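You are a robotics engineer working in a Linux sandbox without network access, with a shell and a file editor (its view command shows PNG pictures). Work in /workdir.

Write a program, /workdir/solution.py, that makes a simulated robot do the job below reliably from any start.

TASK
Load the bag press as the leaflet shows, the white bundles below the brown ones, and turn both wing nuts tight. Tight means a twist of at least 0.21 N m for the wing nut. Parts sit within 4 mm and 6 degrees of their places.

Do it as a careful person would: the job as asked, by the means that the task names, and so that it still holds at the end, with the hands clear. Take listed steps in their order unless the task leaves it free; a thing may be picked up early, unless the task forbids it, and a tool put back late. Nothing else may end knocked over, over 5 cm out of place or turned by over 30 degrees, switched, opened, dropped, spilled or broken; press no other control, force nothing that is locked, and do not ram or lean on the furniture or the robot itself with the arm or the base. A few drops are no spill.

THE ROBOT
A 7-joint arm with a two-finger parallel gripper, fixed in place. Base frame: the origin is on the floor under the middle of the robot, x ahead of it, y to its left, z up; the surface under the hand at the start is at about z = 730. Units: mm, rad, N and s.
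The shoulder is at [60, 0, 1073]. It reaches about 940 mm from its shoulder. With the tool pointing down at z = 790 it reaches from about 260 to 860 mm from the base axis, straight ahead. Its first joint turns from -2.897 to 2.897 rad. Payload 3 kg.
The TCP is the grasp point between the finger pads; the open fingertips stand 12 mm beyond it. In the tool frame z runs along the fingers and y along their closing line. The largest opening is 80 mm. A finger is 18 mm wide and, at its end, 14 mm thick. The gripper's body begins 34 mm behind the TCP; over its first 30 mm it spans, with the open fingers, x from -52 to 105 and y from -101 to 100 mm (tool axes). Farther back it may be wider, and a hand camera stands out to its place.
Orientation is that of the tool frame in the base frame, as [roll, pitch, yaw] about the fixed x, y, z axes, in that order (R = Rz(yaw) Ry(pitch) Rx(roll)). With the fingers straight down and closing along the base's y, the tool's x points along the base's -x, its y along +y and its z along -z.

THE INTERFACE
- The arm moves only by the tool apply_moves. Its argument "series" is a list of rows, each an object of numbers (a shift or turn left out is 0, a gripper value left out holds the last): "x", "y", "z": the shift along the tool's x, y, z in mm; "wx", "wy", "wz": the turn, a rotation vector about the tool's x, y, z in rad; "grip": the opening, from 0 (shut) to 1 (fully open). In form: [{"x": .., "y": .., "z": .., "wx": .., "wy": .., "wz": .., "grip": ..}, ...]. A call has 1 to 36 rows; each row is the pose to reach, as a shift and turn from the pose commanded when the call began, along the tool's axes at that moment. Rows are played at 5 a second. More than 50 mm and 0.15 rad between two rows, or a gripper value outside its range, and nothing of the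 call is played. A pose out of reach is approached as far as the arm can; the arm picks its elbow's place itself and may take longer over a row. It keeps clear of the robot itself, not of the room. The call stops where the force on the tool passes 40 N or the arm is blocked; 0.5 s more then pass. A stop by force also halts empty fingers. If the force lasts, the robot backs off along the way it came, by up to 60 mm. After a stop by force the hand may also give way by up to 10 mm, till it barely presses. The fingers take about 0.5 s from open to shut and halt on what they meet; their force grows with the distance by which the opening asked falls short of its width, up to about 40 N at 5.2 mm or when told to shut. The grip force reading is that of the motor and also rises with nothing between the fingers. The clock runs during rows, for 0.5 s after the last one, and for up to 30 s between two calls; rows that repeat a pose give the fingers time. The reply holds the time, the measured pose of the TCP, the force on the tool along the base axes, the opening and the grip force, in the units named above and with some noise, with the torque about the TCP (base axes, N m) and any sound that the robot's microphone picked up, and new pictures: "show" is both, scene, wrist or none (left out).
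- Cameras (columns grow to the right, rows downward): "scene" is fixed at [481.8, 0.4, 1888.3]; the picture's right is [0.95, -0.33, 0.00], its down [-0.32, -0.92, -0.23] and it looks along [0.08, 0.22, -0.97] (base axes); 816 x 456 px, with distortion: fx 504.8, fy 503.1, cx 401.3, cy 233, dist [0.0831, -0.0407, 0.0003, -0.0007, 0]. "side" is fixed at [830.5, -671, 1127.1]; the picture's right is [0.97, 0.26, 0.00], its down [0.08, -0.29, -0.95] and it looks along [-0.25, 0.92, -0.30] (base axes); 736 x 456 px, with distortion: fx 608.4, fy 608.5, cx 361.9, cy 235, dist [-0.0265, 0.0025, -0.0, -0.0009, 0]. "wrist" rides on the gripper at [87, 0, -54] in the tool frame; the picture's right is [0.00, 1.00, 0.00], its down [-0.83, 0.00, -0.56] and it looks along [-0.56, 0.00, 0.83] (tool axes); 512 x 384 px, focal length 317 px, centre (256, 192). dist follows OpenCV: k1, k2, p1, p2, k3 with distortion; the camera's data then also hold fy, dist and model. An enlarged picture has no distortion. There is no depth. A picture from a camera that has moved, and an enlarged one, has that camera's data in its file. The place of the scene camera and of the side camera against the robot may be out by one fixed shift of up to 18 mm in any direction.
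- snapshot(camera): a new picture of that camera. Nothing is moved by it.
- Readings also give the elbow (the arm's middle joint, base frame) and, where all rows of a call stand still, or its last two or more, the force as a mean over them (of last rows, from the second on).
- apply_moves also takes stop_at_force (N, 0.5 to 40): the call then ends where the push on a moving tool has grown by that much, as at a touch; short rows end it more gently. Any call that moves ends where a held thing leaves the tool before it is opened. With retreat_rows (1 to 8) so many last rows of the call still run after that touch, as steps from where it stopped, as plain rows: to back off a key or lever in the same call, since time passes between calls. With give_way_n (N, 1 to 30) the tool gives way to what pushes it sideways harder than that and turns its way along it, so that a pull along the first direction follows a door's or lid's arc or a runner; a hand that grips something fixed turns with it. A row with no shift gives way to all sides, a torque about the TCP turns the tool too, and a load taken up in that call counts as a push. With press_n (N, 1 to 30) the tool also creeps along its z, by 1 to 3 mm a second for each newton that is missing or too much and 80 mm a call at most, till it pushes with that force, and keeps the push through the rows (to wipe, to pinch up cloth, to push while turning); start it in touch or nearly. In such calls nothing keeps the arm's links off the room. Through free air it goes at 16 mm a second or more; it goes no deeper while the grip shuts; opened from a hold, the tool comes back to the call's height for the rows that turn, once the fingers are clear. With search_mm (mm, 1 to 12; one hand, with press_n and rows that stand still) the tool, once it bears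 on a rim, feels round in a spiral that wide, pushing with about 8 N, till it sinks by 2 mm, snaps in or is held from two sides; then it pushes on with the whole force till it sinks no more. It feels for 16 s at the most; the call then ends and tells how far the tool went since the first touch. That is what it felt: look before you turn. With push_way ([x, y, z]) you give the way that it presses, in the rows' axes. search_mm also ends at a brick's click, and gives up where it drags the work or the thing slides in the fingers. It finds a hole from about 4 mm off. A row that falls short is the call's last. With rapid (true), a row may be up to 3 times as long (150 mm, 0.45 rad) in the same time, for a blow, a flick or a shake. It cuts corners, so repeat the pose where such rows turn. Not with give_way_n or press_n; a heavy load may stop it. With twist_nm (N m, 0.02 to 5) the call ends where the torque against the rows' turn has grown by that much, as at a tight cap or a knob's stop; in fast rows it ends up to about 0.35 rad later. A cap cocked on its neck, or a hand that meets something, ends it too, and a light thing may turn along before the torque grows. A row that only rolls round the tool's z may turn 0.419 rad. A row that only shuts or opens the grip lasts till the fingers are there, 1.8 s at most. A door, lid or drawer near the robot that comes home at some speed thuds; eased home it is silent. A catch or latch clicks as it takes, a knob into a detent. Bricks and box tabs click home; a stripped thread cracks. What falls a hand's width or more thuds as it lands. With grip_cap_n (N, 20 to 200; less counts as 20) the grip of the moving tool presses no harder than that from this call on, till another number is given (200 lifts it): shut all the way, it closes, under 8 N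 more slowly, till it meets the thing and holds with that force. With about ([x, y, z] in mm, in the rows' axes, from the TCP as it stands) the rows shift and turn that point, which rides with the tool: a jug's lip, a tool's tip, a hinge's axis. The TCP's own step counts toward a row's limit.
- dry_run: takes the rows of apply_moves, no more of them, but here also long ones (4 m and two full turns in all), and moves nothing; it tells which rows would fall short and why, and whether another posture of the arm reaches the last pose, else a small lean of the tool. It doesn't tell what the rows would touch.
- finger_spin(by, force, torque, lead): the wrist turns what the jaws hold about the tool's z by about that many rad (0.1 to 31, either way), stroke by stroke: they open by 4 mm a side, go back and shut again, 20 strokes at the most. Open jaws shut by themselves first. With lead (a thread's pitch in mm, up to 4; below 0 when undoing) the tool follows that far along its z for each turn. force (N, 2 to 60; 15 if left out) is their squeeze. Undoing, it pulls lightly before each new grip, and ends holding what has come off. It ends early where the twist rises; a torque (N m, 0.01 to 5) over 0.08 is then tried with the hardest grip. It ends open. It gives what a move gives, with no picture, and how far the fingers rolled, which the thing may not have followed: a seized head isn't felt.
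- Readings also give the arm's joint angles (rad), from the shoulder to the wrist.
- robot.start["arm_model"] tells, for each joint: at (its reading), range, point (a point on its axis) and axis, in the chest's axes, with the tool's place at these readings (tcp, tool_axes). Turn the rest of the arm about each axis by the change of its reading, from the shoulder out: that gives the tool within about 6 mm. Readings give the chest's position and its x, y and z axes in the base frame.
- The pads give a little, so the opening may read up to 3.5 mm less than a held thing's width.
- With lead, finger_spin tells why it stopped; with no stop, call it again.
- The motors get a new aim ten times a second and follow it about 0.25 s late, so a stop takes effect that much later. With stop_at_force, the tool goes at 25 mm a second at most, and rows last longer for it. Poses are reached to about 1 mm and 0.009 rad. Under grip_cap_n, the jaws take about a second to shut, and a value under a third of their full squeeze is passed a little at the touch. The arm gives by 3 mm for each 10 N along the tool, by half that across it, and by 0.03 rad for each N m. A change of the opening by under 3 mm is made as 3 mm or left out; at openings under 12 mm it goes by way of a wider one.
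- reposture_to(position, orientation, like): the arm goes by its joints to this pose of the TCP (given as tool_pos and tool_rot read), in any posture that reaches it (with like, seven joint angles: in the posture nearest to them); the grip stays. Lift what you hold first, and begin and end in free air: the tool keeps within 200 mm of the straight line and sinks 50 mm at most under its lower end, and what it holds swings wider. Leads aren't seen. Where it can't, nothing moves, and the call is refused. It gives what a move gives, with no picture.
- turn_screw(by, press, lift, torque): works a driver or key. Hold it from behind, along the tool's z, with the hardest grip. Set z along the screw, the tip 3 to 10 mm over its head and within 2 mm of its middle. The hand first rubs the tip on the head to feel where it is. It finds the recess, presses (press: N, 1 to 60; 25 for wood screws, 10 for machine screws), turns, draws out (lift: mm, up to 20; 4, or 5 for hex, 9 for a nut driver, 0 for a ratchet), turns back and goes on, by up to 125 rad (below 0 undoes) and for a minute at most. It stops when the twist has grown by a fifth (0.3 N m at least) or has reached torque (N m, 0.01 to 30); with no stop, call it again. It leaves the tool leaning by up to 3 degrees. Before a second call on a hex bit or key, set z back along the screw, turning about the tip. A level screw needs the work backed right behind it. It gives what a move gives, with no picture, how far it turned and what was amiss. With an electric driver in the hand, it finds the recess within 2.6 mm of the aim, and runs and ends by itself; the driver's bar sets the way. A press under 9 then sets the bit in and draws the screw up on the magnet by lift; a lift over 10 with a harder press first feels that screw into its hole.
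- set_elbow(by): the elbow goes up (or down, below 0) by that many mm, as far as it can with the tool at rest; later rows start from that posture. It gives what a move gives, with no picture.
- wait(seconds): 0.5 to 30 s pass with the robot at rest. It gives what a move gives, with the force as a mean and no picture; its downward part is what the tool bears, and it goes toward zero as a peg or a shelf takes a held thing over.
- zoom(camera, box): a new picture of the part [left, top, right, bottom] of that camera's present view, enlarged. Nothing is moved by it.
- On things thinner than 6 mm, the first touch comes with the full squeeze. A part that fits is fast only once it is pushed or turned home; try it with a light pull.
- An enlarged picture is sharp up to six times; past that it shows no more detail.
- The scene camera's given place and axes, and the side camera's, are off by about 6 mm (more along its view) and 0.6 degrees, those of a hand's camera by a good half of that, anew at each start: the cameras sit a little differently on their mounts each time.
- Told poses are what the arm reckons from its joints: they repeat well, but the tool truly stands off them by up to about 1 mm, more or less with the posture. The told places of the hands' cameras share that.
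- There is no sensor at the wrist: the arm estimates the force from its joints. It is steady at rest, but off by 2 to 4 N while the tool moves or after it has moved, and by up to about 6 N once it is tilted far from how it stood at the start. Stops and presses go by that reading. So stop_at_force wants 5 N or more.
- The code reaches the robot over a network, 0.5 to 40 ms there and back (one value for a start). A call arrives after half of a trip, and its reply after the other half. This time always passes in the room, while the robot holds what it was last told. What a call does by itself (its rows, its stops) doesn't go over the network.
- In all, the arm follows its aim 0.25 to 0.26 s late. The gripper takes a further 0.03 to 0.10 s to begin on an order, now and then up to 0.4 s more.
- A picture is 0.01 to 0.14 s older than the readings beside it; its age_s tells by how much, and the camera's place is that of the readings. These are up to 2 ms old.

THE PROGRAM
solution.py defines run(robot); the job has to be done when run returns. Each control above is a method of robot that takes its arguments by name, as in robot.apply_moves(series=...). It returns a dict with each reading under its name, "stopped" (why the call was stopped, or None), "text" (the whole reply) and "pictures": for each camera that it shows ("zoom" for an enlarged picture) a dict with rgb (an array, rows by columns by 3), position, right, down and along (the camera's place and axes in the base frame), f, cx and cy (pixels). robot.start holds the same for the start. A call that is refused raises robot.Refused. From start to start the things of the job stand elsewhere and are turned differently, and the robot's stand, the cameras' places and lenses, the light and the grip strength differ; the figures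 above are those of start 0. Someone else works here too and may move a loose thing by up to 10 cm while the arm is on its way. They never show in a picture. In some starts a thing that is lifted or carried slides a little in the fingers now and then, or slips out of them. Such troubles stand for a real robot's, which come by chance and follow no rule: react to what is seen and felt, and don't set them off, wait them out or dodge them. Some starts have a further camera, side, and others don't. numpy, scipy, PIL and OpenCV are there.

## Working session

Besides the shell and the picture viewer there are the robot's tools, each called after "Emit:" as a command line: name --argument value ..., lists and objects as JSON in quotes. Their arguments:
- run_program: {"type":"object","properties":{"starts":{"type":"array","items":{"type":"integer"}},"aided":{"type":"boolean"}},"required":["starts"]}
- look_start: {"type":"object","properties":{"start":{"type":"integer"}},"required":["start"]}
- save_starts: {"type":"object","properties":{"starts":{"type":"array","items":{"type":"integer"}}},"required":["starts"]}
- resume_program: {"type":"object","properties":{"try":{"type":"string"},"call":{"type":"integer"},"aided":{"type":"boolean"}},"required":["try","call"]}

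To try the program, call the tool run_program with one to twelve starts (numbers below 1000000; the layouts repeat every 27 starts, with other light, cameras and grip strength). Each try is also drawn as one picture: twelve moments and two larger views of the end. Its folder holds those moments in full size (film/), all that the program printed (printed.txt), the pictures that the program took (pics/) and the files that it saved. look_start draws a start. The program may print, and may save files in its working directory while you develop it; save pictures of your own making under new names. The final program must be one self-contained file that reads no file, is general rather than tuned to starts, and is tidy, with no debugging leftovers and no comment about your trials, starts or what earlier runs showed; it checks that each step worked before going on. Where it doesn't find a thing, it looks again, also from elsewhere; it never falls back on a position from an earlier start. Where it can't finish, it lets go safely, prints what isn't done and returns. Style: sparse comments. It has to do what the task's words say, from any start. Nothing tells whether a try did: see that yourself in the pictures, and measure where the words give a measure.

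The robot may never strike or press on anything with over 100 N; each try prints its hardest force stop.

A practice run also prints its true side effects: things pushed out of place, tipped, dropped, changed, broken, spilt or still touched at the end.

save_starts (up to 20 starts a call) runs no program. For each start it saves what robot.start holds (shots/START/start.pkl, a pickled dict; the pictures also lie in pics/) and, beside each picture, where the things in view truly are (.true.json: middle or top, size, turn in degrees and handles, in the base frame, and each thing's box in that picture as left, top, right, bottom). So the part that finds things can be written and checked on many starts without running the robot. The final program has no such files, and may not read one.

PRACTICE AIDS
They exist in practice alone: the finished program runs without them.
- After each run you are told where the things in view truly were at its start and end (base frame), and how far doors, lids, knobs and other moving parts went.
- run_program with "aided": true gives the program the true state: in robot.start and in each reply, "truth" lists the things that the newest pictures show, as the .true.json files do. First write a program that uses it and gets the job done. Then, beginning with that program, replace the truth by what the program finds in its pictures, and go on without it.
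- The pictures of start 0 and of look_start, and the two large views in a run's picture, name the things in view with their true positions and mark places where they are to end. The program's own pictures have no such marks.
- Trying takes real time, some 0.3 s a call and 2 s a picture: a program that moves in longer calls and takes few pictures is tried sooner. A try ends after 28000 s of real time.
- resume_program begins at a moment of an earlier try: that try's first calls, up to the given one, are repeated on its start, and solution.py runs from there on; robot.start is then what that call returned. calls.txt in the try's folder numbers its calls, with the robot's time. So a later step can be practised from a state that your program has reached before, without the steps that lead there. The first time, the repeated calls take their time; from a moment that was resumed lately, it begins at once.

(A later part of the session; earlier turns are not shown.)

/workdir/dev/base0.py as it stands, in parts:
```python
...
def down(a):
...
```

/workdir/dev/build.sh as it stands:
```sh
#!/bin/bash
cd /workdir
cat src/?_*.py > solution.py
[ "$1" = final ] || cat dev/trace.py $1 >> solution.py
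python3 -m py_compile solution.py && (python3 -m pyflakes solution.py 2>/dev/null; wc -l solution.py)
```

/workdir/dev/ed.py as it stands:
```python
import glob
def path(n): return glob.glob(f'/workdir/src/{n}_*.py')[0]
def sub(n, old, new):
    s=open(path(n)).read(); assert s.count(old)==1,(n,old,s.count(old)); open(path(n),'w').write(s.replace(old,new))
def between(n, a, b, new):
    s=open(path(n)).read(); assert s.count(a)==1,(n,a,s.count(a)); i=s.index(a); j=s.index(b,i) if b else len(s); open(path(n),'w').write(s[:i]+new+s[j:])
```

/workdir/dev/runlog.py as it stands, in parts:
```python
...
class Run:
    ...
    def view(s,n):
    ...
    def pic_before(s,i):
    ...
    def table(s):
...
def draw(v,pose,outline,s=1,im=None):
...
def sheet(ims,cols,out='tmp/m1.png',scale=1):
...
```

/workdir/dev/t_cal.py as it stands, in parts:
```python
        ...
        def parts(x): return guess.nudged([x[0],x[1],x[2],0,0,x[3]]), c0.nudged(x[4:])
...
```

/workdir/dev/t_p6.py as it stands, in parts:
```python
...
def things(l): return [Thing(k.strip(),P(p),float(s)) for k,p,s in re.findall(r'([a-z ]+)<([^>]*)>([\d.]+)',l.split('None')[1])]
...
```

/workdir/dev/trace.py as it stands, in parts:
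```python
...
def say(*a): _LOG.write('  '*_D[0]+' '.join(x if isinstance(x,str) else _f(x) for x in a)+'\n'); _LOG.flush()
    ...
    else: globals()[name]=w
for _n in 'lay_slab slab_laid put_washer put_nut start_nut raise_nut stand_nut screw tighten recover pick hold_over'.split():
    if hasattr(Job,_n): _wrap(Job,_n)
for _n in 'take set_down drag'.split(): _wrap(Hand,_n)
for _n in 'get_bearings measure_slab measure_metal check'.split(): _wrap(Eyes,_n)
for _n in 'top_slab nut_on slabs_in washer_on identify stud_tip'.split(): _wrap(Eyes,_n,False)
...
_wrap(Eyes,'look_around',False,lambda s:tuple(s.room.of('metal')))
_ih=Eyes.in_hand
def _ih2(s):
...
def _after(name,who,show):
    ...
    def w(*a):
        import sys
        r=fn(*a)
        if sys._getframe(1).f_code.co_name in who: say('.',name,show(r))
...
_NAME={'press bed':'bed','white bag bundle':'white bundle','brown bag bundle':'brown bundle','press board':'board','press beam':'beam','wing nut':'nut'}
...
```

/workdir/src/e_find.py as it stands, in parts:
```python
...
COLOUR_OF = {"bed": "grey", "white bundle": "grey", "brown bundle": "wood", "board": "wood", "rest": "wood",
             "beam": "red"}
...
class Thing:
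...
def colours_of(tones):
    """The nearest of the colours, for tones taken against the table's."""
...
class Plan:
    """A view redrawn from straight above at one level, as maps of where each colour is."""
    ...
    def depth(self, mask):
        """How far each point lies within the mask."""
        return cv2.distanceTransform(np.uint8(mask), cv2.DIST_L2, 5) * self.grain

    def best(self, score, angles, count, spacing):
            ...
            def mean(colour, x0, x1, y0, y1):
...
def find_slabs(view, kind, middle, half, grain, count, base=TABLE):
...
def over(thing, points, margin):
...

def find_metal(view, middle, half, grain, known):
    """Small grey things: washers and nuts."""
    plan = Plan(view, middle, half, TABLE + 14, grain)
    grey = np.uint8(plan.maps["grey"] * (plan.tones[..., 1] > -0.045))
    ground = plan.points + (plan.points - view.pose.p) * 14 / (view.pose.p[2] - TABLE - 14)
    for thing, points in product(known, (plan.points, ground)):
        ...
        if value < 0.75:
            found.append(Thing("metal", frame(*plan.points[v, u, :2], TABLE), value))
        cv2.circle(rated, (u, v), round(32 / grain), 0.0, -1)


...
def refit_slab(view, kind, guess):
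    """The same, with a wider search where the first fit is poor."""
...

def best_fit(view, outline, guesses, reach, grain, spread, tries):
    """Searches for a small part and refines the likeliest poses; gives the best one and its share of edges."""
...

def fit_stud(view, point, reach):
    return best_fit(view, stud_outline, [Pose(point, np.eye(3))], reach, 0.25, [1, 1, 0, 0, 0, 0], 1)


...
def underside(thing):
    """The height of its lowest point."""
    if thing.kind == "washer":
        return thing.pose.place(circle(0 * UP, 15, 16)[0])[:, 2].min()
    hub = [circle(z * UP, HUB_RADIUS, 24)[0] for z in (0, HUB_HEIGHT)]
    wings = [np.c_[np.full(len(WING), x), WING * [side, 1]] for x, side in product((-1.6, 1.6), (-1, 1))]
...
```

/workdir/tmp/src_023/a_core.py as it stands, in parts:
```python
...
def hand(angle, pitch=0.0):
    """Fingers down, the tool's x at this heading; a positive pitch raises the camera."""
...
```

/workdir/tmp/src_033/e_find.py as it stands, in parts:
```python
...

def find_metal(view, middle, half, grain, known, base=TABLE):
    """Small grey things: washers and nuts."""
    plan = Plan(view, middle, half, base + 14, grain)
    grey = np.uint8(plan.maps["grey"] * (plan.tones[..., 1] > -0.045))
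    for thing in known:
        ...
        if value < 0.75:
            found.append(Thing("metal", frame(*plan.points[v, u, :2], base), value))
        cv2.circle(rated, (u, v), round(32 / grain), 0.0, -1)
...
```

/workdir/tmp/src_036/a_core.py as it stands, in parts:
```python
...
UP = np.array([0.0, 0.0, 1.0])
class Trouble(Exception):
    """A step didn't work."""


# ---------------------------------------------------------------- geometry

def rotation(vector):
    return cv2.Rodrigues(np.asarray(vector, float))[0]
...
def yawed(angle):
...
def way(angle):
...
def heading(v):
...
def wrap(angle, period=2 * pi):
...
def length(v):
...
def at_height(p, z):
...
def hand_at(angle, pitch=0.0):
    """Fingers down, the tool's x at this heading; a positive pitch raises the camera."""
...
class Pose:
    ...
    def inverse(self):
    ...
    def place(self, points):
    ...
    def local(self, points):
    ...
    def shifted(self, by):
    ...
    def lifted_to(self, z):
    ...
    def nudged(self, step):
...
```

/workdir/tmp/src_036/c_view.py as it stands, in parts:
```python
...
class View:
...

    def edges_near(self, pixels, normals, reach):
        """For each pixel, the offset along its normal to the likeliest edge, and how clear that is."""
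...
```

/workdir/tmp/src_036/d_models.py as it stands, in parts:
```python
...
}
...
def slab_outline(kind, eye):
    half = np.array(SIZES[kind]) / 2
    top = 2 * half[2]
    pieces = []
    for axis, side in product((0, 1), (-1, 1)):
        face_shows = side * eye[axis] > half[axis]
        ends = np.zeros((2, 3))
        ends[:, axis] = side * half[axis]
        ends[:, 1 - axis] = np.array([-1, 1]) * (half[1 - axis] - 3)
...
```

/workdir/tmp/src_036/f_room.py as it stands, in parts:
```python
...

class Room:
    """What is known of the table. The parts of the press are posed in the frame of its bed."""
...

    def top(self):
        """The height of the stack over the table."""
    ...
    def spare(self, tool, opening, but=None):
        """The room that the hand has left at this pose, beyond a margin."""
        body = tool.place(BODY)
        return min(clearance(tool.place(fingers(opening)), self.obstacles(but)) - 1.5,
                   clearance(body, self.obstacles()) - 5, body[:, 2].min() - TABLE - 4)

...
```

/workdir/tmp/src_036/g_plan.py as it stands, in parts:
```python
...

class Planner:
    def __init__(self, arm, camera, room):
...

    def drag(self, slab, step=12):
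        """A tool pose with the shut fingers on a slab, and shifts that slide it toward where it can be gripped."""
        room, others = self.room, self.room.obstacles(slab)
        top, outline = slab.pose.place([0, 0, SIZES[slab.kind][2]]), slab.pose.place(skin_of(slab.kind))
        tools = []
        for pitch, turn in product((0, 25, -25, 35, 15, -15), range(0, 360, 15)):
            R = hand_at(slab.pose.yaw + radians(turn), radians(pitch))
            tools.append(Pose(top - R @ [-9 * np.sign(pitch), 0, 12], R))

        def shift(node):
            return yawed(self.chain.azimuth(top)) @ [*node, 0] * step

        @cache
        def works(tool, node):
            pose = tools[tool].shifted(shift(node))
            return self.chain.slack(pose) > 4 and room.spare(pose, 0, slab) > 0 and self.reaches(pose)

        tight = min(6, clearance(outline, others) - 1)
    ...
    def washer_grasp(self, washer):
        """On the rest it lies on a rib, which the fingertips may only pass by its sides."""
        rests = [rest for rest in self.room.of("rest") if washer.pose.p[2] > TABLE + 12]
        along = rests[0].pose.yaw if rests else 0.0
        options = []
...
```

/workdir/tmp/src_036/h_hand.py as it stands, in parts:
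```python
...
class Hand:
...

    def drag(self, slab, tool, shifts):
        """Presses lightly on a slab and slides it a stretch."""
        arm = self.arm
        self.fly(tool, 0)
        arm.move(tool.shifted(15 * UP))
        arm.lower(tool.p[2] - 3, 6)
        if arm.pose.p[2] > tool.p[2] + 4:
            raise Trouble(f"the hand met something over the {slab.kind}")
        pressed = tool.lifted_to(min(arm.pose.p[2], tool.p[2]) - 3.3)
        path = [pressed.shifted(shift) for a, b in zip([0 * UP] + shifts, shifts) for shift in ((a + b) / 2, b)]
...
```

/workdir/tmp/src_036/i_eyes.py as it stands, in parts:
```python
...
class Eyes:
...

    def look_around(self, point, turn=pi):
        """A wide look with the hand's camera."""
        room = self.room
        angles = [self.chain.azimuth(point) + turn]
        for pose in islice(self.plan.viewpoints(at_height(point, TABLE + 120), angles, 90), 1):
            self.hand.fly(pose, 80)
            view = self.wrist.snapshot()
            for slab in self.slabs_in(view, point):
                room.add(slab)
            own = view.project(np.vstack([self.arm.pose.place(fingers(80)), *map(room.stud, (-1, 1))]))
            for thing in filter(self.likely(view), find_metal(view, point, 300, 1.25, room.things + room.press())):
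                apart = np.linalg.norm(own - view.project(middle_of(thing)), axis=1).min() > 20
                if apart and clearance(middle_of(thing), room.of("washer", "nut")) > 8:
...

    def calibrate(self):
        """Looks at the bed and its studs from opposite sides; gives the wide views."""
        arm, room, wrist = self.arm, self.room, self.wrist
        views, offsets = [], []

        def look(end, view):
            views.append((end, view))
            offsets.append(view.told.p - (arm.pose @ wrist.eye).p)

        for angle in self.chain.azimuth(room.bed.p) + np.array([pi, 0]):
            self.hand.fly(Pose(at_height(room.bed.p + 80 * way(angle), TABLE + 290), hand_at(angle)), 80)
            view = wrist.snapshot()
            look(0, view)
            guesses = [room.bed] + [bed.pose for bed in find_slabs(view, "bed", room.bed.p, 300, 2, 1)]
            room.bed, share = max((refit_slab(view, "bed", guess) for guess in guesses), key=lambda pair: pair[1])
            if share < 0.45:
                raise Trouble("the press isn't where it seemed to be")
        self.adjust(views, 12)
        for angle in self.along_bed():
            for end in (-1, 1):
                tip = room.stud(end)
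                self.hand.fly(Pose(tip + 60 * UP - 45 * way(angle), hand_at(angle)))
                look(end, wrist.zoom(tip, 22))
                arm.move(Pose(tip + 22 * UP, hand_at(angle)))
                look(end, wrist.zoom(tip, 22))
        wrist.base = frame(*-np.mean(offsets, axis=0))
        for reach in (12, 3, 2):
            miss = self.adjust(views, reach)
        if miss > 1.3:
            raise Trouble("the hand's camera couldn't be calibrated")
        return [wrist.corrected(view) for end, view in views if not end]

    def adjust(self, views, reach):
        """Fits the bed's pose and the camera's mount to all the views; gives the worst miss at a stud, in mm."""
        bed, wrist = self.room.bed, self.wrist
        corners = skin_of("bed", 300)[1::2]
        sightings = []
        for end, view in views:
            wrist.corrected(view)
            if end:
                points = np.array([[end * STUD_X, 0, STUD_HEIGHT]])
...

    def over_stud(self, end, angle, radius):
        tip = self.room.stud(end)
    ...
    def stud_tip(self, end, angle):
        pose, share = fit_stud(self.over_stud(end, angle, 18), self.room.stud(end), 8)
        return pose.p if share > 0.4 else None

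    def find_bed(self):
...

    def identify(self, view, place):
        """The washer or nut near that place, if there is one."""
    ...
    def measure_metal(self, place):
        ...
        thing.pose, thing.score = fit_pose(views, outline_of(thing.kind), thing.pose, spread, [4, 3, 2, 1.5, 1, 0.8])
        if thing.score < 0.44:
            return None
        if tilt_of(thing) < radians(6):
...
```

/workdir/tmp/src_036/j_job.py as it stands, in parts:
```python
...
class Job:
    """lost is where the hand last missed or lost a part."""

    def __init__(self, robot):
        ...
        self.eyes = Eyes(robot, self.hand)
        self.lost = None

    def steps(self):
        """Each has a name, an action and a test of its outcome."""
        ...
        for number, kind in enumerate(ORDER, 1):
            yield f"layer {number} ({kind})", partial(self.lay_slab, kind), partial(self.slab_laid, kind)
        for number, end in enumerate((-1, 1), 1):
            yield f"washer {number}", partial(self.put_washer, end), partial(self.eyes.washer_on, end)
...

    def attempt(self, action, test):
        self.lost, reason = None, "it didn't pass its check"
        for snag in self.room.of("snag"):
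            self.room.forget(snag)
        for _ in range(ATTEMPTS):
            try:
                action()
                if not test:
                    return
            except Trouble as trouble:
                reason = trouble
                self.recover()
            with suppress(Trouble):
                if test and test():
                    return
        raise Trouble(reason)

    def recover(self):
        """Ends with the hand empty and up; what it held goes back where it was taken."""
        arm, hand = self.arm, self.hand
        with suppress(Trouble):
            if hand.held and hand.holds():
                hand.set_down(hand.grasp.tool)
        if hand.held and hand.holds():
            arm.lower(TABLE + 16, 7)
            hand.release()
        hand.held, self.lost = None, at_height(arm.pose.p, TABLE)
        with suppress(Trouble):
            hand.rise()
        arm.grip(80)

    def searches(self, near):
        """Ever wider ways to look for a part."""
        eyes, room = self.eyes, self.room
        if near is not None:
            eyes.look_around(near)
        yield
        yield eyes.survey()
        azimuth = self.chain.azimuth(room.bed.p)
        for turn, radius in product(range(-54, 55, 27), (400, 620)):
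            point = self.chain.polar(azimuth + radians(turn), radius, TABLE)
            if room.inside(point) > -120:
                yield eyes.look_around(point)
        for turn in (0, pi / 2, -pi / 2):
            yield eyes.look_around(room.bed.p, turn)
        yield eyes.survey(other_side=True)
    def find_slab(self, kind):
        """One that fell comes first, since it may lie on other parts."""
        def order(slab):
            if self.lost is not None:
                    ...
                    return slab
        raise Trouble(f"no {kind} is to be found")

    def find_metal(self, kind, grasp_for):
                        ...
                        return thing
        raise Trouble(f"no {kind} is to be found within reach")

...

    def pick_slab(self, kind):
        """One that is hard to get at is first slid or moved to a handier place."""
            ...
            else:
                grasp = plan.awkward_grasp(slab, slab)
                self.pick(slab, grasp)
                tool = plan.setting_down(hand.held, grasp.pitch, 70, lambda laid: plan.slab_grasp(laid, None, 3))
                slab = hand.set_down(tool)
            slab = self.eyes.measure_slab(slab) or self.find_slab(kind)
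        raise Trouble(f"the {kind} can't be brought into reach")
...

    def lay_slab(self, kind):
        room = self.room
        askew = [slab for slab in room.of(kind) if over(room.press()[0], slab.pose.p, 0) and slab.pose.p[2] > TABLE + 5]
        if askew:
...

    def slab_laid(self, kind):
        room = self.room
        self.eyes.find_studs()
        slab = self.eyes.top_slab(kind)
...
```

```bash
cd /workdir && cat > tmp/t.py <<'EOF'
exec(open('/workdir/dev/runlog.py').read())
r=Run('036_start52')
ims=[]
for i,l in enumerate(r.lines):
    if l.startswith('= stud_tip 1 2.26') and len(ims)<6:
        v=r.view(r.pic_before(i)); p,s=fit_stud(v,r.bed.place([108,0,142]),8); print(l,s,r.bed.local(p.p))
        ims.append(draw(v,p,stud_outline))
sheet(ims,3,scale=.8)
sh=[]
for f in sorted(glob.glob('runs/03[56]_*/log.txt')):
    x=[float(l.split()[-1]) for l in open(f) if l.strip().startswith('. fit_stud')]
    print(f[5:16],len(x),np.sort(x)[:4])
EOF
python3 tmp/t.py
```

```text
= stud_tip 1 2.26 -> [460.1, 414.1, 872.0] 0.75121886549562 [108.15   0.19 142.  ]
= stud_tip 1 2.26 -> [459.9, 414.1, 872.0] 0.7504003978599876 [108.25   0.28 142.  ]
= stud_tip 1 2.26 -> [460.2, 414.0, 872.0] 0.7708665665566675 [108.01   0.12 142.  ]
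= stud_tip 1 2.26 -> [460.0, 414.2, 872.0] 0.37560475317554515 [115.43   0.34 142.  ]
= stud_tip 1 2.26 -> None 0.2549172739192533 [115.41   0.41 142.  ]
= stud_tip 1 2.26 -> None 0.7363387343957425 [108.12  -0.05 142.  ]
035_start28 28 [0.83 0.87 0.87 0.87]
035_start30 31 [0.87 0.88 0.88 0.89]
035_start33 22 [0.86 0.87 0.89 0.89]
035_start34 22 [0.86 0.87 0.89 0.9 ]
035_start41 24 [0.89 0.9  0.9  0.91]
035_start42 21 [0.78 0.78 0.81 0.84]
035_start46 20 [0.83 0.87 0.89 0.89]
035_start47 31 [0.89 0.89 0.89 0.89]
035_start48 22 [0.83 0.85 0.86 0.88]
035_start49 20 [0.85 0.9  0.9  0.9 ]
035_start50 20 [0.74 0.78 0.81 0.81]
035_start51 20 [0.88 0.89 0.9  0.91]
036_start28 20 [0.85 0.88 0.88 0.89]
036_start30 27 [0.86 0.88 0.88 0.88]
036_start47 26 [0.81 0.87 0.87 0.87]
036_start52 64 [0.25 0.25 0.25 0.26]
036_start53 20 [0.89 0.89 0.9  0.91]
036_start54 29 [0.91 0.91 0.92 0.92]
036_start55 22 [0.85 0.86 0.87 0.87]
036_start56 20 [0.89 0.9  0.91 0.91]
036_start57 20 [0.79 0.83 0.84 0.87]
036_start58 22 [0.91 0.92 0.92 0.92]
036_start59 20 [0.83 0.86 0.86 0.86]
036_start74 27 [0.89 0.93 0.93 0.94]
```

View /workdir/tmp/m1.png

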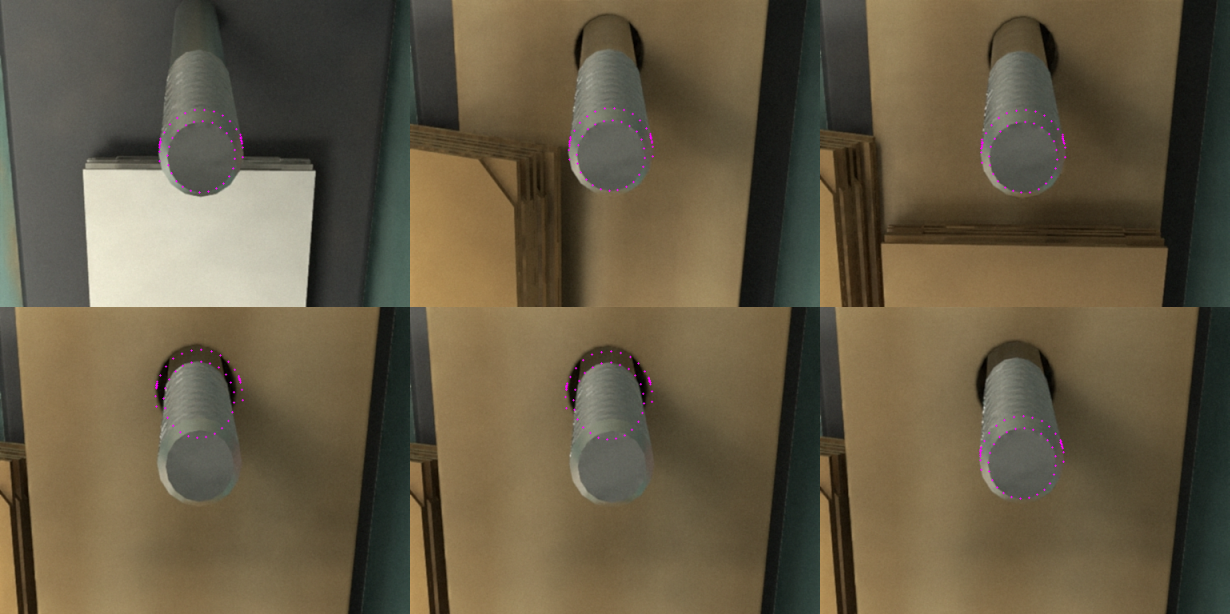

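```bash
cd /workdir && cat > tmp/e.py <<'EOF'
exec(open('dev/ed.py').read())
sub('e','''        return cv2.distanceTransform(np.uint8(mask), cv2.DIST_L2, 5) * self.grain
''','''        return np.minimum(cv2.distanceTransform(np.uint8(mask), cv2.DIST_L2, 5), 2 * self.n) * self.grain
''')
sub('e','''    return best_fit(view, stud_outline, [Pose(point, np.eye(3))], reach, 0.25, [1, 1, 0, 0, 0, 0], 1)
''','''    guesses = [frame(*point + np.array([i, j, 0]) * reach * 2 / 3) for i, j in product((0, -1, 1), repeat=2)]
    return best_fit(view, stud_outline, guesses, reach / 3, 0.25, [1, 1, 0, 0, 0, 0], 4)
''')
sub('i','''        return pose.p if share > 0.4 else None
''','''        return pose.p if share > 0.55 else None
''')
between('i','''    def calibrate(self):''','''    def over_stud(''','''    def calibrate(self):
        """Looks at the studs from far and near, and from opposite sides; gives two wide views of the bed."""
        arm, room, wrist = self.arm, self.room, self.wrist
        wide, looks, offsets = [], [], []

        def look(end):
            view = wrist.zoom(room.stud(end), 22)
            looks.append((end, view))
            offsets.append(view.told.p - (arm.pose @ wrist.eye).p)

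        for angle in self.chain.azimuth(room.bed.p) + np.array([pi, 0]):
            self.hand.fly(Pose(at_height(room.bed.p + 80 * way(angle), TABLE + 290), hand_at(angle)), 80)
            wide.append(wrist.snapshot())
            guesses = [room.bed] + [bed.pose for bed in find_slabs(wide[-1], "bed", room.bed.p, 300, 2, 1)]
            bed, share = max((refit_slab(wide[-1], "bed", guess) for guess in guesses), key=lambda pair: pair[1])
            if share < 0.45:
                raise Trouble("the press isn't where it seemed to be")
            room.bed = frame(*bed.p[:2], TABLE, room.bed.yaw + wrap(bed.yaw - room.bed.yaw, pi))
            for end in (-1, 1):
                look(end)
        self.adjust(looks, 15)
        for angle in self.along_bed():
            for end in (-1, 1):
                tip = room.stud(end)
                self.hand.fly(Pose(tip + 60 * UP - 45 * way(angle), hand_at(angle)))
                look(end)
                arm.move(Pose(tip + 22 * UP, hand_at(angle)))
                look(end)
        wrist.base = frame(*-np.mean(offsets, axis=0))
        self.adjust(looks, 12)
        if self.adjust(looks, 3) > 1.3:
            raise Trouble("the hand's camera couldn't be calibrated")
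        return [wrist.corrected(view) for view in wide]

    def adjust(self, looks, reach):
        """Fits the bed's pose and the camera's mount to the sightings of the studs; gives the worst miss, in mm."""
        bed, wrist = self.room.bed, self.wrist
        sightings = []
        for end, view in looks:
            tip, share = fit_stud(wrist.corrected(view), self.room.stud(end), reach)
            ray = view.pose.local(tip.p)
            if share > 0.45:
                sightings.append((wrist.base @ view.told, [end * STUD_X, 0, STUD_HEIGHT], ray[:2] / ray[2]))
        if len(sightings) < 0.7 * len(looks):
            raise Trouble("the studs aren't to be seen")
        spread = np.array([30, 30, 0.7, 0.2, 4, 4, 5, 0.01, 0.01, 0.01])

        def poses(x):
            return bed.lifted_to(TABLE) @ frame(*x[:4]), frame().nudged(x[4:])

        def misses(x):
            placed, mount = poses(x)
            tips = [((told @ mount).local(placed.place(tip)), ray) for told, tip, ray in sightings]
            return np.concatenate([x / spread] + [(tip[:2] - ray * tip[2]) / 0.3 for tip, ray in tips])

        fit = least_squares(misses, np.zeros(10), x_scale=spread, loss="soft_l1", f_scale=2)
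        self.room.bed, wrist.mount = poses(fit.x)
        return 0.3 * float(np.abs(fit.fun[10:]).max())

''')
sub('c','''    def edges_near(self''','''    def from_above(self, point, half, grain):
        """Part of the picture, as the camera would take it if it looked straight down."""
        n = round(half / grain)
        x, y = np.meshgrid(*[np.arange(-n, n + 1) * grain] * 2)
        eye = (self.pose.p - point) / grain
        return View({"rgb": sample(self.rgb, self.project(point + np.dstack([x, -y, 0 * x]))),
                     "position": self.pose.p, "right": (1, 0, 0), "down": (0, -1, 0), "along": -UP,
                     "f": eye[2], "cx": n + eye[0] + 0.5, "cy": n - eye[1] + 0.5})

    def edges_near(self''')
sub('d','''    top = 2 * half[2]
    pieces = []
''','''    top = 2 * half[2]
    if eye[2] < half[2]:
        points, tangents = slab_outline(kind, at_height(eye, top - eye[2]))
        return points * [1, 1, -1] + top * UP, tangents
    pieces = []
''')
sub('e','''def best_fit(''','''def has_colour(view, kind, pose, table_tone):
    """Whether the face of a slab that is turned to the camera has its colour."""
    x, y, z = SIZES[kind]
    face = product(np.linspace(-0.45, 0.45, 10) * x, (-0.3 * y, 0.3 * y), [z * (pose.local(view.pose.p)[2] > z / 2)])
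    tones = sample(view.tones, view.project(pose.place(list(face)))[None]) - table_tone
    return colours_of(tones)[COLOUR_OF[kind]].mean() > 0.7


def ways_to_fall(kind, stack):
    """A slab may lean with an end or a side raised, or lie on other things or on a stack this high."""
    lies = [(pitch, 0, 0) for pitch in (6, 13, 21, 30, 42, 55)] + [(0, roll, 0) for roll in (20, 45, 70, 90)]
    lies += [(0, 0, 0), (0, 0, 16), (0, 0, stack), (15, 0, stack), (30, 0, stack)]
    for pitch, roll, lift in lies:
        for yaw in range(0, 360 if pitch or roll else 180, 4):
            R = Rotation.from_euler("ZYX", [yaw, pitch, roll], degrees=True).as_matrix()
            yield Pose((lift - (skin_of(kind, 300) @ R.T)[:, 2].min()) * UP, R)


def fit_fallen(views, kind, guess):
    outline, spread = partial(slab_outline, kind), [8, 8, 10, 0.2, 0.12, 0.06]
    return Thing(kind, *fit_pose(views, outline, guess, spread, [9, 7, 5, 4, 3, 2, 1.5, 1.2]))


def find_fallen(views, kind, point, stack, table_tone):
    """Slabs of this kind near the point, however they lie; the best fits first."""
    lies, found, guesses = list(ways_to_fall(kind, stack)), [], []
    for view, step in product(views, product((-100, 0, 100), (-100, 0, 100), [0])):
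        above = view.from_above(point + step + 25 * UP, 240, 2)
        found += search_edges(above, partial(slab_outline, kind), [lie.shifted(point + step) for lie in lies], 55, 2)
    for _, pose in sorted(found, key=lambda pair: -pair[0]):
        alike = sum(length(pose.p - other.p) < 30 and abs(pose.R[:, 0] @ other.R[:, 0]) > 0.985 for other in guesses)
        if alike < 3 and any(has_colour(view, kind, pose, table_tone) for view in views):
            guesses.append(pose)
            if len(guesses) == 120:
                break
    slabs = [fit_fallen(views, kind, guess) for guess in guesses]
    return sorted((slab for slab in slabs if any(has_colour(view, kind, slab.pose, table_tone) for view in views)),
                  key=lambda slab: -slab.score)


def best_fit(''')
EOF
python3 tmp/e.py && cat > tmp/t.py <<'EOF'
exec(open('/workdir/dev/runlog.py').read())
r=Run('036_start52')
for i,l in enumerate(r.lines):
    if l.startswith('= look_around') and 338<r.pic_before(i)<380 or l.startswith('= look_around') and r.pic_before(i)<190: print(r.pic_before(i),l[:40],r.view(r.pic_before(i)).pose.p)
EOF
python3 tmp/t.py
```

```text
188 = look_around [506.3, 365.5, 730.0] -> N [ 374.3   254.72 1073.02]
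346 = look_around [455.8, 56.9, 730.0] -> No [ 285.16   29.65 1072.33]
348 = look_around [673.6, 88.2, 730.0] -> No [ 502.85   61.33 1072.51]
351 = look_around [386.9, 230.5, 730.0] -> N [ 246.45  129.23 1072.62]
353 = look_around [566.8, 357.2, 730.0] -> N [ 426.45  256.33 1072.92]
356 = look_around [246.7, 353.8, 730.0] -> N [ 168.16  199.43 1072.63]
358 = look_around [349.4, 548.4, 730.0] -> N [ 270.86  394.23 1071.73]
361 = look_around [65.7, 400.1, 730.0] -> No [  65.24  226.4  1072.34]
363 = look_around [69.0, 620.1, 730.0] -> No [  68.64  447.6  1072.02]
367 = look_around [529.6, 331.0, 730.0] 0 -> [ 670.24  431.49 1072.43]
372 = look_around [529.6, 331.0, 730.0] 1.57 [ 427.75  470.65 1072.03]
375 = look_around [529.6, 331.0, 730.0] -1.5 [ 630.45  190.75 1072.53]
```

```bash
cd /workdir && cat > tmp/t.py <<'EOF'
exec(open('/workdir/dev/runlog.py').read())
import time
r=Run('036_start52'); tt=r.table()
ims=[]
for pair in ((351,372),(367,375),(353,372)):
    V=[r.view(n) for n in pair]; t=time.time()
    F=find_fallen(V,'brown bundle',np.array([506,365,730.]),92,tt)
    print(time.time()-t)
    for s in F[:7]: print(' ',s.pose.p,Rotation.from_matrix(s.pose.R).as_euler('ZYX',degrees=True),round(s.score,2))
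    ims+=[draw(v,F[0].pose,lambda e:slab_outline('brown bundle',e)) for v in V]
sheet(ims,2)
EOF
python3 tmp/t.py
```

```text
7.536522150039673
  [409.55 321.41 762.44] [-140.51   24.65   -1.02] 0.79
  [409.58 321.43 762.55] [-140.46   24.87   -0.71] 0.79
  [409.55 321.4  762.42] [-140.61   24.6    -1.02] 0.79
  [409.55 321.35 762.41] [-140.73   24.58   -0.81] 0.79
  [409.52 321.41 762.39] [-140.57   24.41   -1.37] 0.79
  [409.55 321.39 762.47] [-140.31   24.76   -0.85] 0.79
  [360.73 500.77 782.79] [48.21 41.33 -1.38] 0.67
7.7752580642700195
  [408.58 321.14 762.26] [-140.74   24.59    0.87] 0.72
  [408.61 321.15 762.29] [-140.73   24.59    0.86] 0.71
  [408.77 320.93 762.29] [-139.93   24.43    1.14] 0.71
  [412.3  320.11 766.69] [-142.89   26.29    1.43] 0.6
  [412.34 319.94 766.83] [-142.94   26.38    1.5 ] 0.59
  [594.95 304.55 799.25] [-128.56   59.5    10.23] 0.54
  [433.08 358.62 788.39] [133.68  44.25 -14.85] 0.52
7.645208120346069
  [409.75 320.74 761.95] [-140.76   25.01   -0.44] 0.7
  [409.64 320.63 761.3 ] [-140.42   24.69   -0.11] 0.7
  [409.83 320.28 761.12] [-139.82   24.71    0.47] 0.69
  [409.82 320.79 762.38] [-141.08   25.18   -0.66] 0.69
  [409.86 320.23 761.16] [-139.55   24.79    0.9 ] 0.67
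  [559.05 345.89 762.72] [129.69  -0.    86.2 ] 0.56
  [533.31 376.71 763.  ] [129.77  -0.06  86.17] 0.56
```

View /workdir/tmp/m1.png

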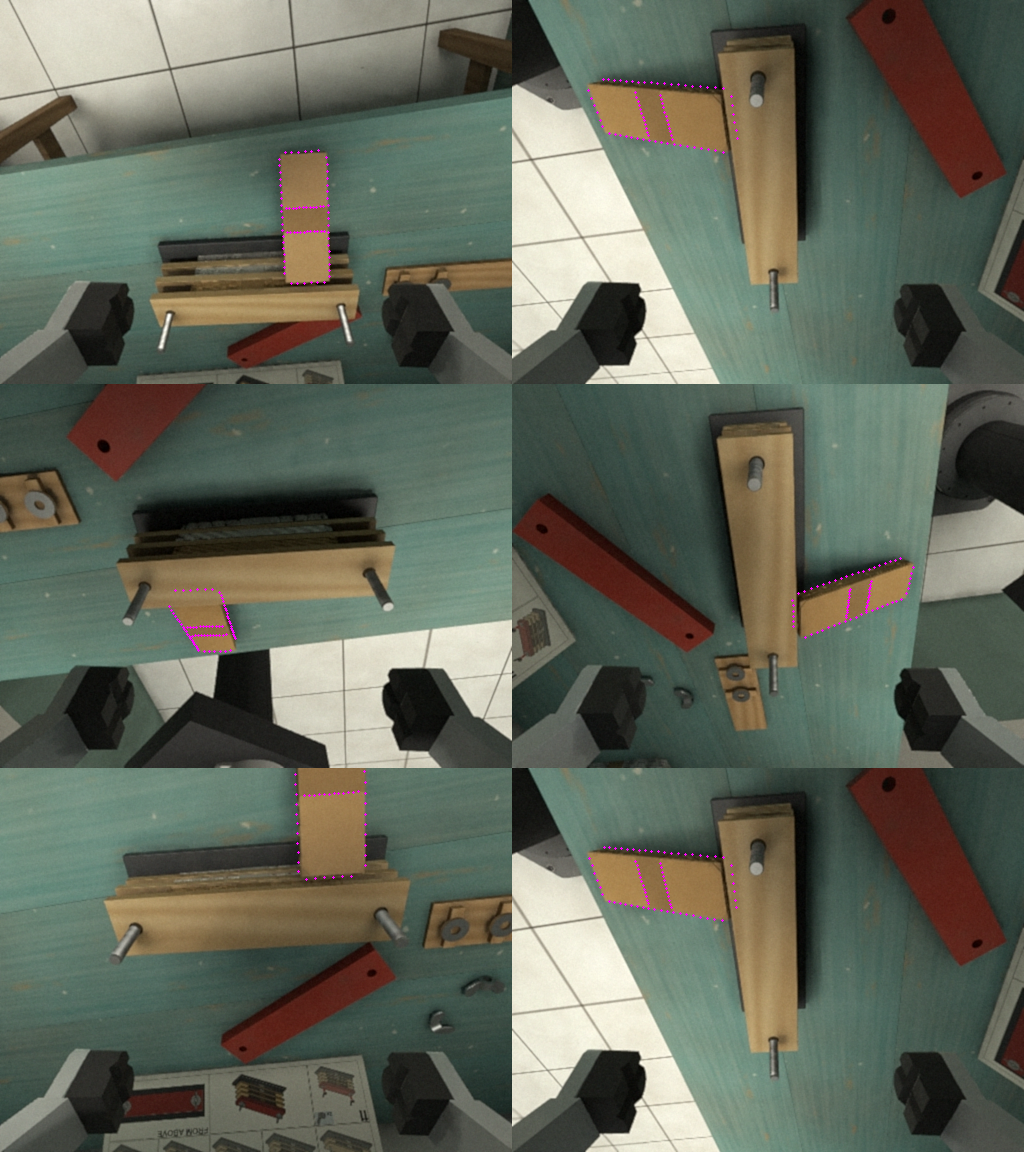

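```bash
cd /workdir && cat > tmp/e.py <<'EOF'
exec(open('dev/ed.py').read())
sub('a','''    """A step didn't work."""
''','''    """A step didn't work."""


class Missing(Trouble):
    """A full search found nothing."""
''')
sub('e','''def find_metal(view, middle, half, grain, known):
    """Small grey things: washers and nuts."""
    plan = Plan(view, middle, half, TABLE + 14, grain)
''','''def find_metal(view, middle, half, grain, known, base=TABLE):
    """Small grey things: washers and nuts."""
    plan = Plan(view, middle, half, base + 14, grain)
''')
sub('e','''(view.pose.p[2] - TABLE - 14)''','''(view.pose.p[2] - base - 14)''')
sub('e','''frame(*plan.points[v, u, :2], TABLE), value)''','''frame(*plan.points[v, u, :2], base), value)''')
sub('e','''    """The height of its lowest point."""
''','''    """The height of its lowest point."""
    if thing.kind in COLOUR_OF:
        return thing.pose.place(skin_of(thing.kind, 300))[:, 2].min()
''')
sub('f','''        body = tool.place(BODY)
        return min(clearance(tool.place(fingers(opening)), self.obstacles(but)) - 1.5,
''','''        body, tips = tool.place(BODY), tool.place(fingers(opening)) + UP
        if tips[:, 2].min() < TABLE:
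            return -math.inf
        return min(clearance(tips, self.obstacles(but)) - 1.5,
''')
sub('f','''class Room:''','''def overlap(slab, others):
    """Whether a slab would have to pass through any of the others."""
    x, y, z = np.array(SIZES[slab.kind]) / 2
    return clearance(slab.pose.place(skin((8 - x, 8 - y, z), (x - 8, y - 8, z), 10)), others) < 0


class Room:''')
sub('g','''    def drag(self, slab, step=12):
        """A tool pose with the shut fingers on a slab, and shifts that slide it toward where it can be gripped."""
        room, others = self.room, self.room.obstacles(slab)
        top, outline = slab.pose.place([0, 0, SIZES[slab.kind][2]]), slab.pose.place(skin_of(slab.kind))
        tools = []
        for pitch, turn in product((0, 25, -25, 35, 15, -15), range(0, 360, 15)):
            R = hand_at(slab.pose.yaw + radians(turn), radians(pitch))
            tools.append(Pose(top - R @ [-9 * np.sign(pitch), 0, 12], R))

        def shift(node):
            return yawed(self.chain.azimuth(top)) @ [*node, 0] * step

        @cache
        def works(tool, node):
            pose = tools[tool].shifted(shift(node))
            return self.chain.slack(pose) > 4 and room.spare(pose, 0, slab) > 0 and self.reaches(pose)
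''','''    def can_press(self, tool, slab):
        return self.chain.slack(tool) > 4 and self.room.spare(tool, 0, slab) > 0 and self.reaches(tool)

    def pull_down(self, slab):
        """A tool pose with the shut fingers on a leaning slab, and a shift that draws it off its prop."""
        (x, y, z), normal = SIZES[slab.kind], slab.pose.R[:, 2]
        edge = np.sign(slab.pose.R[2, 1]) * (abs(slab.pose.R[2, 1]) > 0.8)
        options = []
        for turn, along in product(range(0, 360, 30), (0, -0.2, 0.2, -0.35, 0.35)):
            shift = 60 * way(heading(normal) + radians(turn))
            path = slab.pose.place(skin_of(slab.kind, 25)) + np.outer([0.5, 1], shift)[:, None]
            gap = clearance(at_level(path, TABLE + 5), self.room.obstacles(slab))
            space = min(gap, 15) + min(self.room.inside(slab.pose.p + shift), 30)
            cost = 0.2 * abs(wrap(turn, 360)) + 30 * abs(along) - space
            options.append((cost, len(options), slab.pose.place([along * x, edge * y / 2, z - abs(edge) * z / 2]), shift))
        for _, _, point, shift in sorted(options):
            for tool in pressing_poses(point, slab.pose.yaw):
                if self.can_press(tool, slab) and self.can_press(tool.shifted(shift), slab):
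                    return tool, shift
        raise Trouble(f"there is no room to get at the {slab.kind}")

    def drag(self, slab, step=12):
        """A tool pose with the shut fingers on a slab, and shifts that slide it toward where it can be gripped."""
        room, others = self.room, self.room.obstacles(slab)
        top, outline = slab.pose.place([0, 0, SIZES[slab.kind][2]]), slab.pose.place(skin_of(slab.kind))
        tools = list(pressing_poses(top, slab.pose.yaw))

        def shift(node):
            return yawed(self.chain.azimuth(top)) @ [*node, 0] * step

        @cache
        def works(tool, node):
            return self.can_press(tools[tool].shifted(shift(node)), slab)
''')
sub('g','''at_level(path, TABLE + 5)''','''path * [1, 1, 0] + (TABLE + 5) * UP''')
sub('g','''class Planner:''','''def pressing_poses(point, angle):
    """Tool poses with the shut fingertips on the point."""
    for pitch, turn in product((0, 25, -25, 35, 15, -15), range(0, 360, 15)):
        R = hand_at(angle + radians(turn), radians(pitch))
        yield Pose(point - R @ [-9 * np.sign(pitch), 0, 12], R)


class Planner:''')
sub('g','''        rests = [rest for rest in self.room.of("rest") if washer.pose.p[2] > TABLE + 12]
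''','''        rests = self.room.of("rest") if TABLE + 12 < washer.pose.p[2] < TABLE + 20 else []
''')
sub('h','''    def drag(self, slab, tool, shifts):
        """Presses lightly on a slab and slides it a stretch."""
        arm = self.arm
        self.fly(tool, 0)
        arm.move(tool.shifted(15 * UP))
        arm.lower(tool.p[2] - 3, 6)
        if arm.pose.p[2] > tool.p[2] + 4:
            raise Trouble(f"the hand met something over the {slab.kind}")
        pressed''','''    def touch(self, slab, tool, margin):
        arm = self.arm
        self.fly(tool, 0)
        arm.move(tool.shifted((11 + margin) * UP))
        arm.lower(tool.p[2] - 3, 6)
        if arm.pose.p[2] > tool.p[2] + margin:
            raise Trouble(f"the hand met something over the {slab.kind}")

    def pull_down(self, slab, tool, shift):
        """Keeps a light push on a leaning slab and draws it off its prop."""
        arm = self.arm
        self.touch(slab, tool, 20)
        arm.line(arm.aim.shifted(shift), step=4, press_n=7, push_way=(-UP @ arm.aim.R).tolist())
        arm.aim = arm.pose
        self.rise()

    def drag(self, slab, tool, shifts):
        """Presses lightly on a slab and slides it a stretch."""
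        arm = self.arm
        self.touch(slab, tool, 4)
        pressed''')
sub('i','''    def look_around(self, point, turn=pi):
        """A wide look with the hand's camera."""
        room = self.room
        angles = [self.chain.azimuth(point) + turn]
        for pose in islice(self.plan.viewpoints(at_height(point, TABLE + 120), angles, 90), 1):
            self.hand.fly(pose, 80)
            view = self.wrist.snapshot()
            for slab in self.slabs_in(view, point):
                room.add(slab)
            own = view.project(np.vstack([self.arm.pose.place(fingers(80)), *map(room.stud, (-1, 1))]))
            for thing in filter(self.likely(view), find_metal(view, point, 300, 1.25, room.things + room.press())):
''','''    def wide_views(self, point, turns):
        """From about these headings, taken against the way from the robot to the point."""
        for turn in turns:
            angles = [self.chain.azimuth(point) + turn]
            for pose in islice(self.plan.viewpoints(at_height(point, TABLE + 120), angles, 90), 1):
                self.hand.fly(pose, 80)
                yield self.wrist.snapshot()

    def look_around(self, point, turn=pi):
        room = self.room
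        for view in self.wide_views(point, [turn]):
            for slab in self.slabs_in(view, point):
                room.add(slab)
            metal = find_metal(view, point, 300, 1.25, room.things + room.press())
            for beam in (part for part in room.press() if part.kind == "beam"):
                on_top = find_metal(view, beam.pose.p, 150, 1.25, [], room.seat(0)[2])
                metal += [thing for thing in on_top if over(beam, thing.pose.p, 0)]
            own = view.project(np.vstack([self.arm.pose.place(fingers(80)), *map(room.stud, (-1, 1))]))
            for thing in filter(self.likely(view), metal):
''')
sub('i','''    def identify(self''','''    def fallen_slab(self, kind, point):
        """A slab near the point that leans on other things or lies on them, if there is one."""
        room, turns = self.room, np.radians([180, 290, 70])
        others = [thing for thing in room.things if thing.kind in COLOUR_OF and thing.kind != kind]
        others += [part for part in room.press() if part.kind in COLOUR_OF]

        def fallen(slab):
            raised = tilt_of(slab) > radians(2.5) or underside(slab) > TABLE + 4
            return raised and TABLE - 5 < underside(slab) < TABLE + STUD_HEIGHT + 5

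        views, looks = list(self.wide_views(point, turns)), 0
        for slab in find_fallen(views, kind, at_height(point, TABLE), room.top(), self.table_tone):
            if slab.score < 0.48 or looks == 3:
                break
            if overlap(slab, others):
                continue
            others.append(slab)
            if fallen(slab):
                looks += 1
                slab = fit_fallen(list(self.wide_views(middle_of(slab), turns)), kind, slab.pose)
                if slab.score > 0.55 and fallen(slab):
                    room.things = [old for old in room.things if old.kind != kind or length(old.pose.p - slab.pose.p) > 45]
                    return slab
        return None

    def identify(self''')
sub('i','''        if thing.score < 0.44:
''','''        if thing.score < 0.44 or min(length((thing.pose.p - room.stud(end))[:2]) for end in (-1, 1)) < 6:
''')
sub('j','''    """lost is where the hand last missed or lost a part."""
''','''    """lost is where the hand last missed or lost a part; fall is where a slab fell that hasn't been seen to."""
''')
sub('j','''        self.lost = None

    def steps''','''        self.lost = self.fall = None

    def steps''')
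between('j','''    def attempt(self''','''    def searches(''','''    def attempt(self, action, test):
        self.lost, reason, tries = None, "it didn't pass its check", 0
        for snag in self.room.of("snag"):
            self.room.forget(snag)
        while tries < ATTEMPTS:
            try:
                action()
                self.lost = None
                if not test:
                    return
            except Trouble as trouble:
                reason = trouble
                tries += 4 * isinstance(trouble, Missing)
                self.recover()
            with suppress(Trouble):
                if test and test():
                    return
            tries += 1
        raise Trouble(reason)

    def recover(self):
        """Ends with the hand empty and up; what it held goes back where it was taken."""
        arm, hand = self.arm, self.hand
        with suppress(Trouble):
            if hand.held and hand.holds():
                hand.set_down(hand.grasp.tool)
        self.lost = at_height(arm.pose.p, TABLE)
        if hand.held and hand.held.kind in COLOUR_OF:
            self.fall = at_height((arm.pose @ hand.held.pose).p, TABLE)
        if hand.held and hand.holds():
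            arm.lower(TABLE + 16, 7)
            hand.release()
        hand.held = None
        with suppress(Trouble):
            hand.rise()
        arm.grip(80)

    def search_points(self):
        azimuth = self.chain.azimuth(self.room.bed.p)
        points = [self.chain.polar(azimuth + radians(turn), radius, TABLE)
                  for turn, radius in product(range(-54, 55, 27), (400, 620))]
        return [point for point in points if self.room.inside(point) > -120]

''')
sub('j','''        azimuth = self.chain.azimuth(room.bed.p)
        for turn, radius in product(range(-54, 55, 27), (400, 620)):
            point = self.chain.polar(azimuth + radians(turn), radius, TABLE)
            if room.inside(point) > -120:
                yield eyes.look_around(point)
        for turn in (0, pi / 2, -pi / 2):
''','''        for point in self.search_points():
            yield eyes.look_around(point)
        for turn in (0, pi / 2, -pi / 2):
''')
sub('j','''        """One that fell comes first, since it may lie on other parts."""
''','''        """One that fell comes first, since it may be in the way."""
''')
sub('j','''        raise Trouble(f"no {kind} is to be found")
''','''        for point in [self.room.bed.p] + self.search_points():
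            if self.clear_fallen(kind, point):
                raise Trouble(f"a fallen {kind} had to be laid flat")
        raise Missing(f"no {kind} is to be found")
''')
sub('j','''        raise Trouble(f"no {kind} is to be found within reach")''','''        raise Missing(f"no {kind} is to be found within reach")''')
sub('j','''    def pick_slab(self, kind):''','''    def move_slab(self, slab, grasp):
        """Lays it flat in a handy place."""
        hand, plan = self.hand, self.plan
        self.pick(slab, grasp)
        hand.rise(CARRY + 0.7 * SIZES[slab.kind][0] * abs(slab.pose.R[2, 0]))
        return hand.set_down(plan.setting_down(hand.held, grasp.pitch, 70, lambda laid: plan.slab_grasp(laid, None, 3)))

    def clear_fallen(self, kind, point):
        """Gets a slab off what it has fallen on; tells whether there was one."""
        for pulls in range(5):
            slab = self.eyes.fallen_slab(kind, point)
            if not slab:
                return pulls > 0
            self.room.things.append(slab)
            try:
                grasp = self.plan.awkward_grasp(slab, slab)
                if grasp:
                    self.lost = self.move_slab(slab, grasp).pose.p
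                    return True
                tool, shift = self.plan.pull_down(slab)
                self.hand.pull_down(slab, tool, shift)
                point = self.lost = at_height(slab.pose.p + shift, TABLE)
            finally:
                self.room.forget(slab)
        raise Trouble(f"the fallen {kind} can't be laid flat")

    def pick_slab(self, kind):''')
sub('j','''                grasp = plan.awkward_grasp(slab, slab)
                self.pick(slab, grasp)
                tool = plan.setting_down(hand.held, grasp.pitch, 70, lambda laid: plan.slab_grasp(laid, None, 3))
                slab = hand.set_down(tool)
''','''                slab = self.move_slab(slab, plan.awkward_grasp(slab, slab))
''')
sub('j','''    def lay_slab(self, kind):
        room = self.room
        askew''','''    def after_fall(self, kind):
        """The slab may have landed on other things, and may have shifted the bundle on top of the stack."""
        room = self.room
        self.clear_fallen(kind, self.fall)
        self.fall, lost, top = None, self.lost, room.parts[-1]
        if "bundle" in top.kind:
            self.eyes.find_studs()
            room.parts.pop()
            if not self.slab_laid(top.kind):
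                self.fall = room.bed.p
                self.attempt(partial(self.lay_slab, top.kind), partial(self.slab_laid, top.kind))
                self.lost = lost

    def lay_slab(self, kind):
        room = self.room
        if self.fall is not None:
            self.after_fall(kind)
        askew''')
EOF
python3 tmp/e.py && dev/build.sh
```

```text
2209 solution.py
```

```bash
cd /workdir && cat > tmp/e.py <<'EOF'
exec(open('dev/ed.py').read())
sub('j','''    """lost is where the hand last missed or lost a part; fall is where a slab fell that hasn't been seen to."""
''','''    """lost is where the hand last missed or lost a part; fall is a slab that fell and hasn't been seen to."""
''')
sub('j','''            yield f"layer {number} ({kind})", partial(self.lay_slab, kind), partial(self.slab_laid, kind)
''','''            yield f"layer {number} ({kind})", self.lay_slab, partial(self.stacked, number)
''')
sub('j','''            self.fall = at_height((arm.pose @ hand.held.pose).p, TABLE)
''','''            self.fall = Thing(hand.held.kind, arm.pose @ hand.held.pose)
''')
between('j','''    def after_fall(self''','''        askew = [''','''    def after_fall(self):
        """The slab may have landed on other things, and may have shifted the bundle on top of the stack."""
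        room = self.room
        self.clear_fallen(self.fall.kind, at_height(self.fall.pose.p, TABLE))
        if "bundle" in room.parts[-1].kind:
            self.fall = Thing(room.parts.pop().kind, room.bed)
            if not self.slab_laid():
                raise Trouble(f"the {self.fall.kind} has been shifted")
        self.fall = None

    def lay_slab(self):
        room = self.room
        if self.fall:
            self.after_fall()
        kind = ORDER[room.layers()]
''')
sub('j','''    def slab_laid(self, kind):
        room = self.room
''','''    def stacked(self, number):
        return self.slab_laid() and self.room.layers() == number

    def slab_laid(self):
        """Whether the next layer is in its place; if so, it counts as part of the press from now on."""
        room = self.room
        kind = ORDER[room.layers()]
''')
sub('f','''    def top(self):''','''    def layers(self):
        return sum(part.kind in ORDER for part in self.parts)

    def top(self):''')
EOF
python3 tmp/e.py
python3 - <<'EOF'
s=open('/workdir/dev/trace.py').read()
s=s.replace("'lay_slab slab_laid put_washer","'lay_slab slab_laid after_fall clear_fallen move_slab put_washer").replace("'take set_down drag'","'take set_down drag pull_down'").replace("'get_bearings measure_slab measure_metal check'","'get_bearings measure_slab measure_metal check fallen_slab'")
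s=s.replace("_ih=Eyes.in_hand","""_ff=find_fallen
def find_fallen(*a):
    r=_ff(*a); d=[]
    for t in r:
        if all(length(t.pose.p-o.pose.p)>15 for o in d): d.append(t)
    say('. find_fallen',*d[:4])
    if _TRUTH[0]: say('. truth',*['%s yaw %s tilt %s'%(t['centre'],t['yaw'],t['tilt']) for t in _TRUTH[0].values() if _NAME.get(t['name'])==a[1]])
    return r
_ih=Eyes.in_hand""")
s=s.replace("""                import sys
                if T and sys._getframe(3)""","""                if T: _TRUTH[0]={i:t for i,t in enumerate(T)}
                import sys
                if T and sys._getframe(3)""")
open('/workdir/dev/trace.py','w').write(s)
EOF
cat > dev/drop.py <<'EOF'


# ======== dev: lets go of slabs on the way, to practise the recovery
import random as _rnd
_ho=Job.hold_over; _dropped={}
def _ho2(s,targets,gap):
    held=s.hand.held; n=(s.room.layers(),len(s.room.parts),held.kind,tuple(np.round(targets[0].p[:2]/20)))
    if held.kind in DROP and _dropped.get(n,0)<1 and _rnd.random()<P_DROP:
        _dropped[n]=1
        t=min((t for t in targets if s.plan.reaches(t@held.pose.inverse())),key=lambda t:s.plan.roll_to(t@held.pose.inverse()))
        s.hand.rise(); path=s.plan.route((t@held.pose.inverse()).lifted_to(CARRY),s.hand.load())
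        k=max(1,round(len(path)*_rnd.uniform(*WHERE)))
        s.arm.travel(path[:k]); s.hand.check_hold()
        if held.kind in COLOUR_OF:
            tilt=s.arm.aim.nudged([0,0,-10,_rnd.uniform(-.15,.15),_rnd.uniform(-.25,.25),0])
            s.arm.line(tilt)
        say('DROP',held.kind,k,len(path),s.arm.pose@held.pose)
        s.arm.grip(75); s.hand.check_hold()
    return _ho(s,targets,gap)
Job.hold_over=_ho2
_steps=Job.steps
def _steps2(s):
    _rnd.seed(int(s.arm.pose.p.sum()*10)+SEED)
    return list(_steps(s))[:LAST]
Job.steps=_steps2
DROP,P_DROP,WHERE,LAST,SEED=set(ORDER),0.5,(0.3,0.95),9,0
EOF
dev/build.sh dev/drop.py
```

```text
2250 solution.py
```

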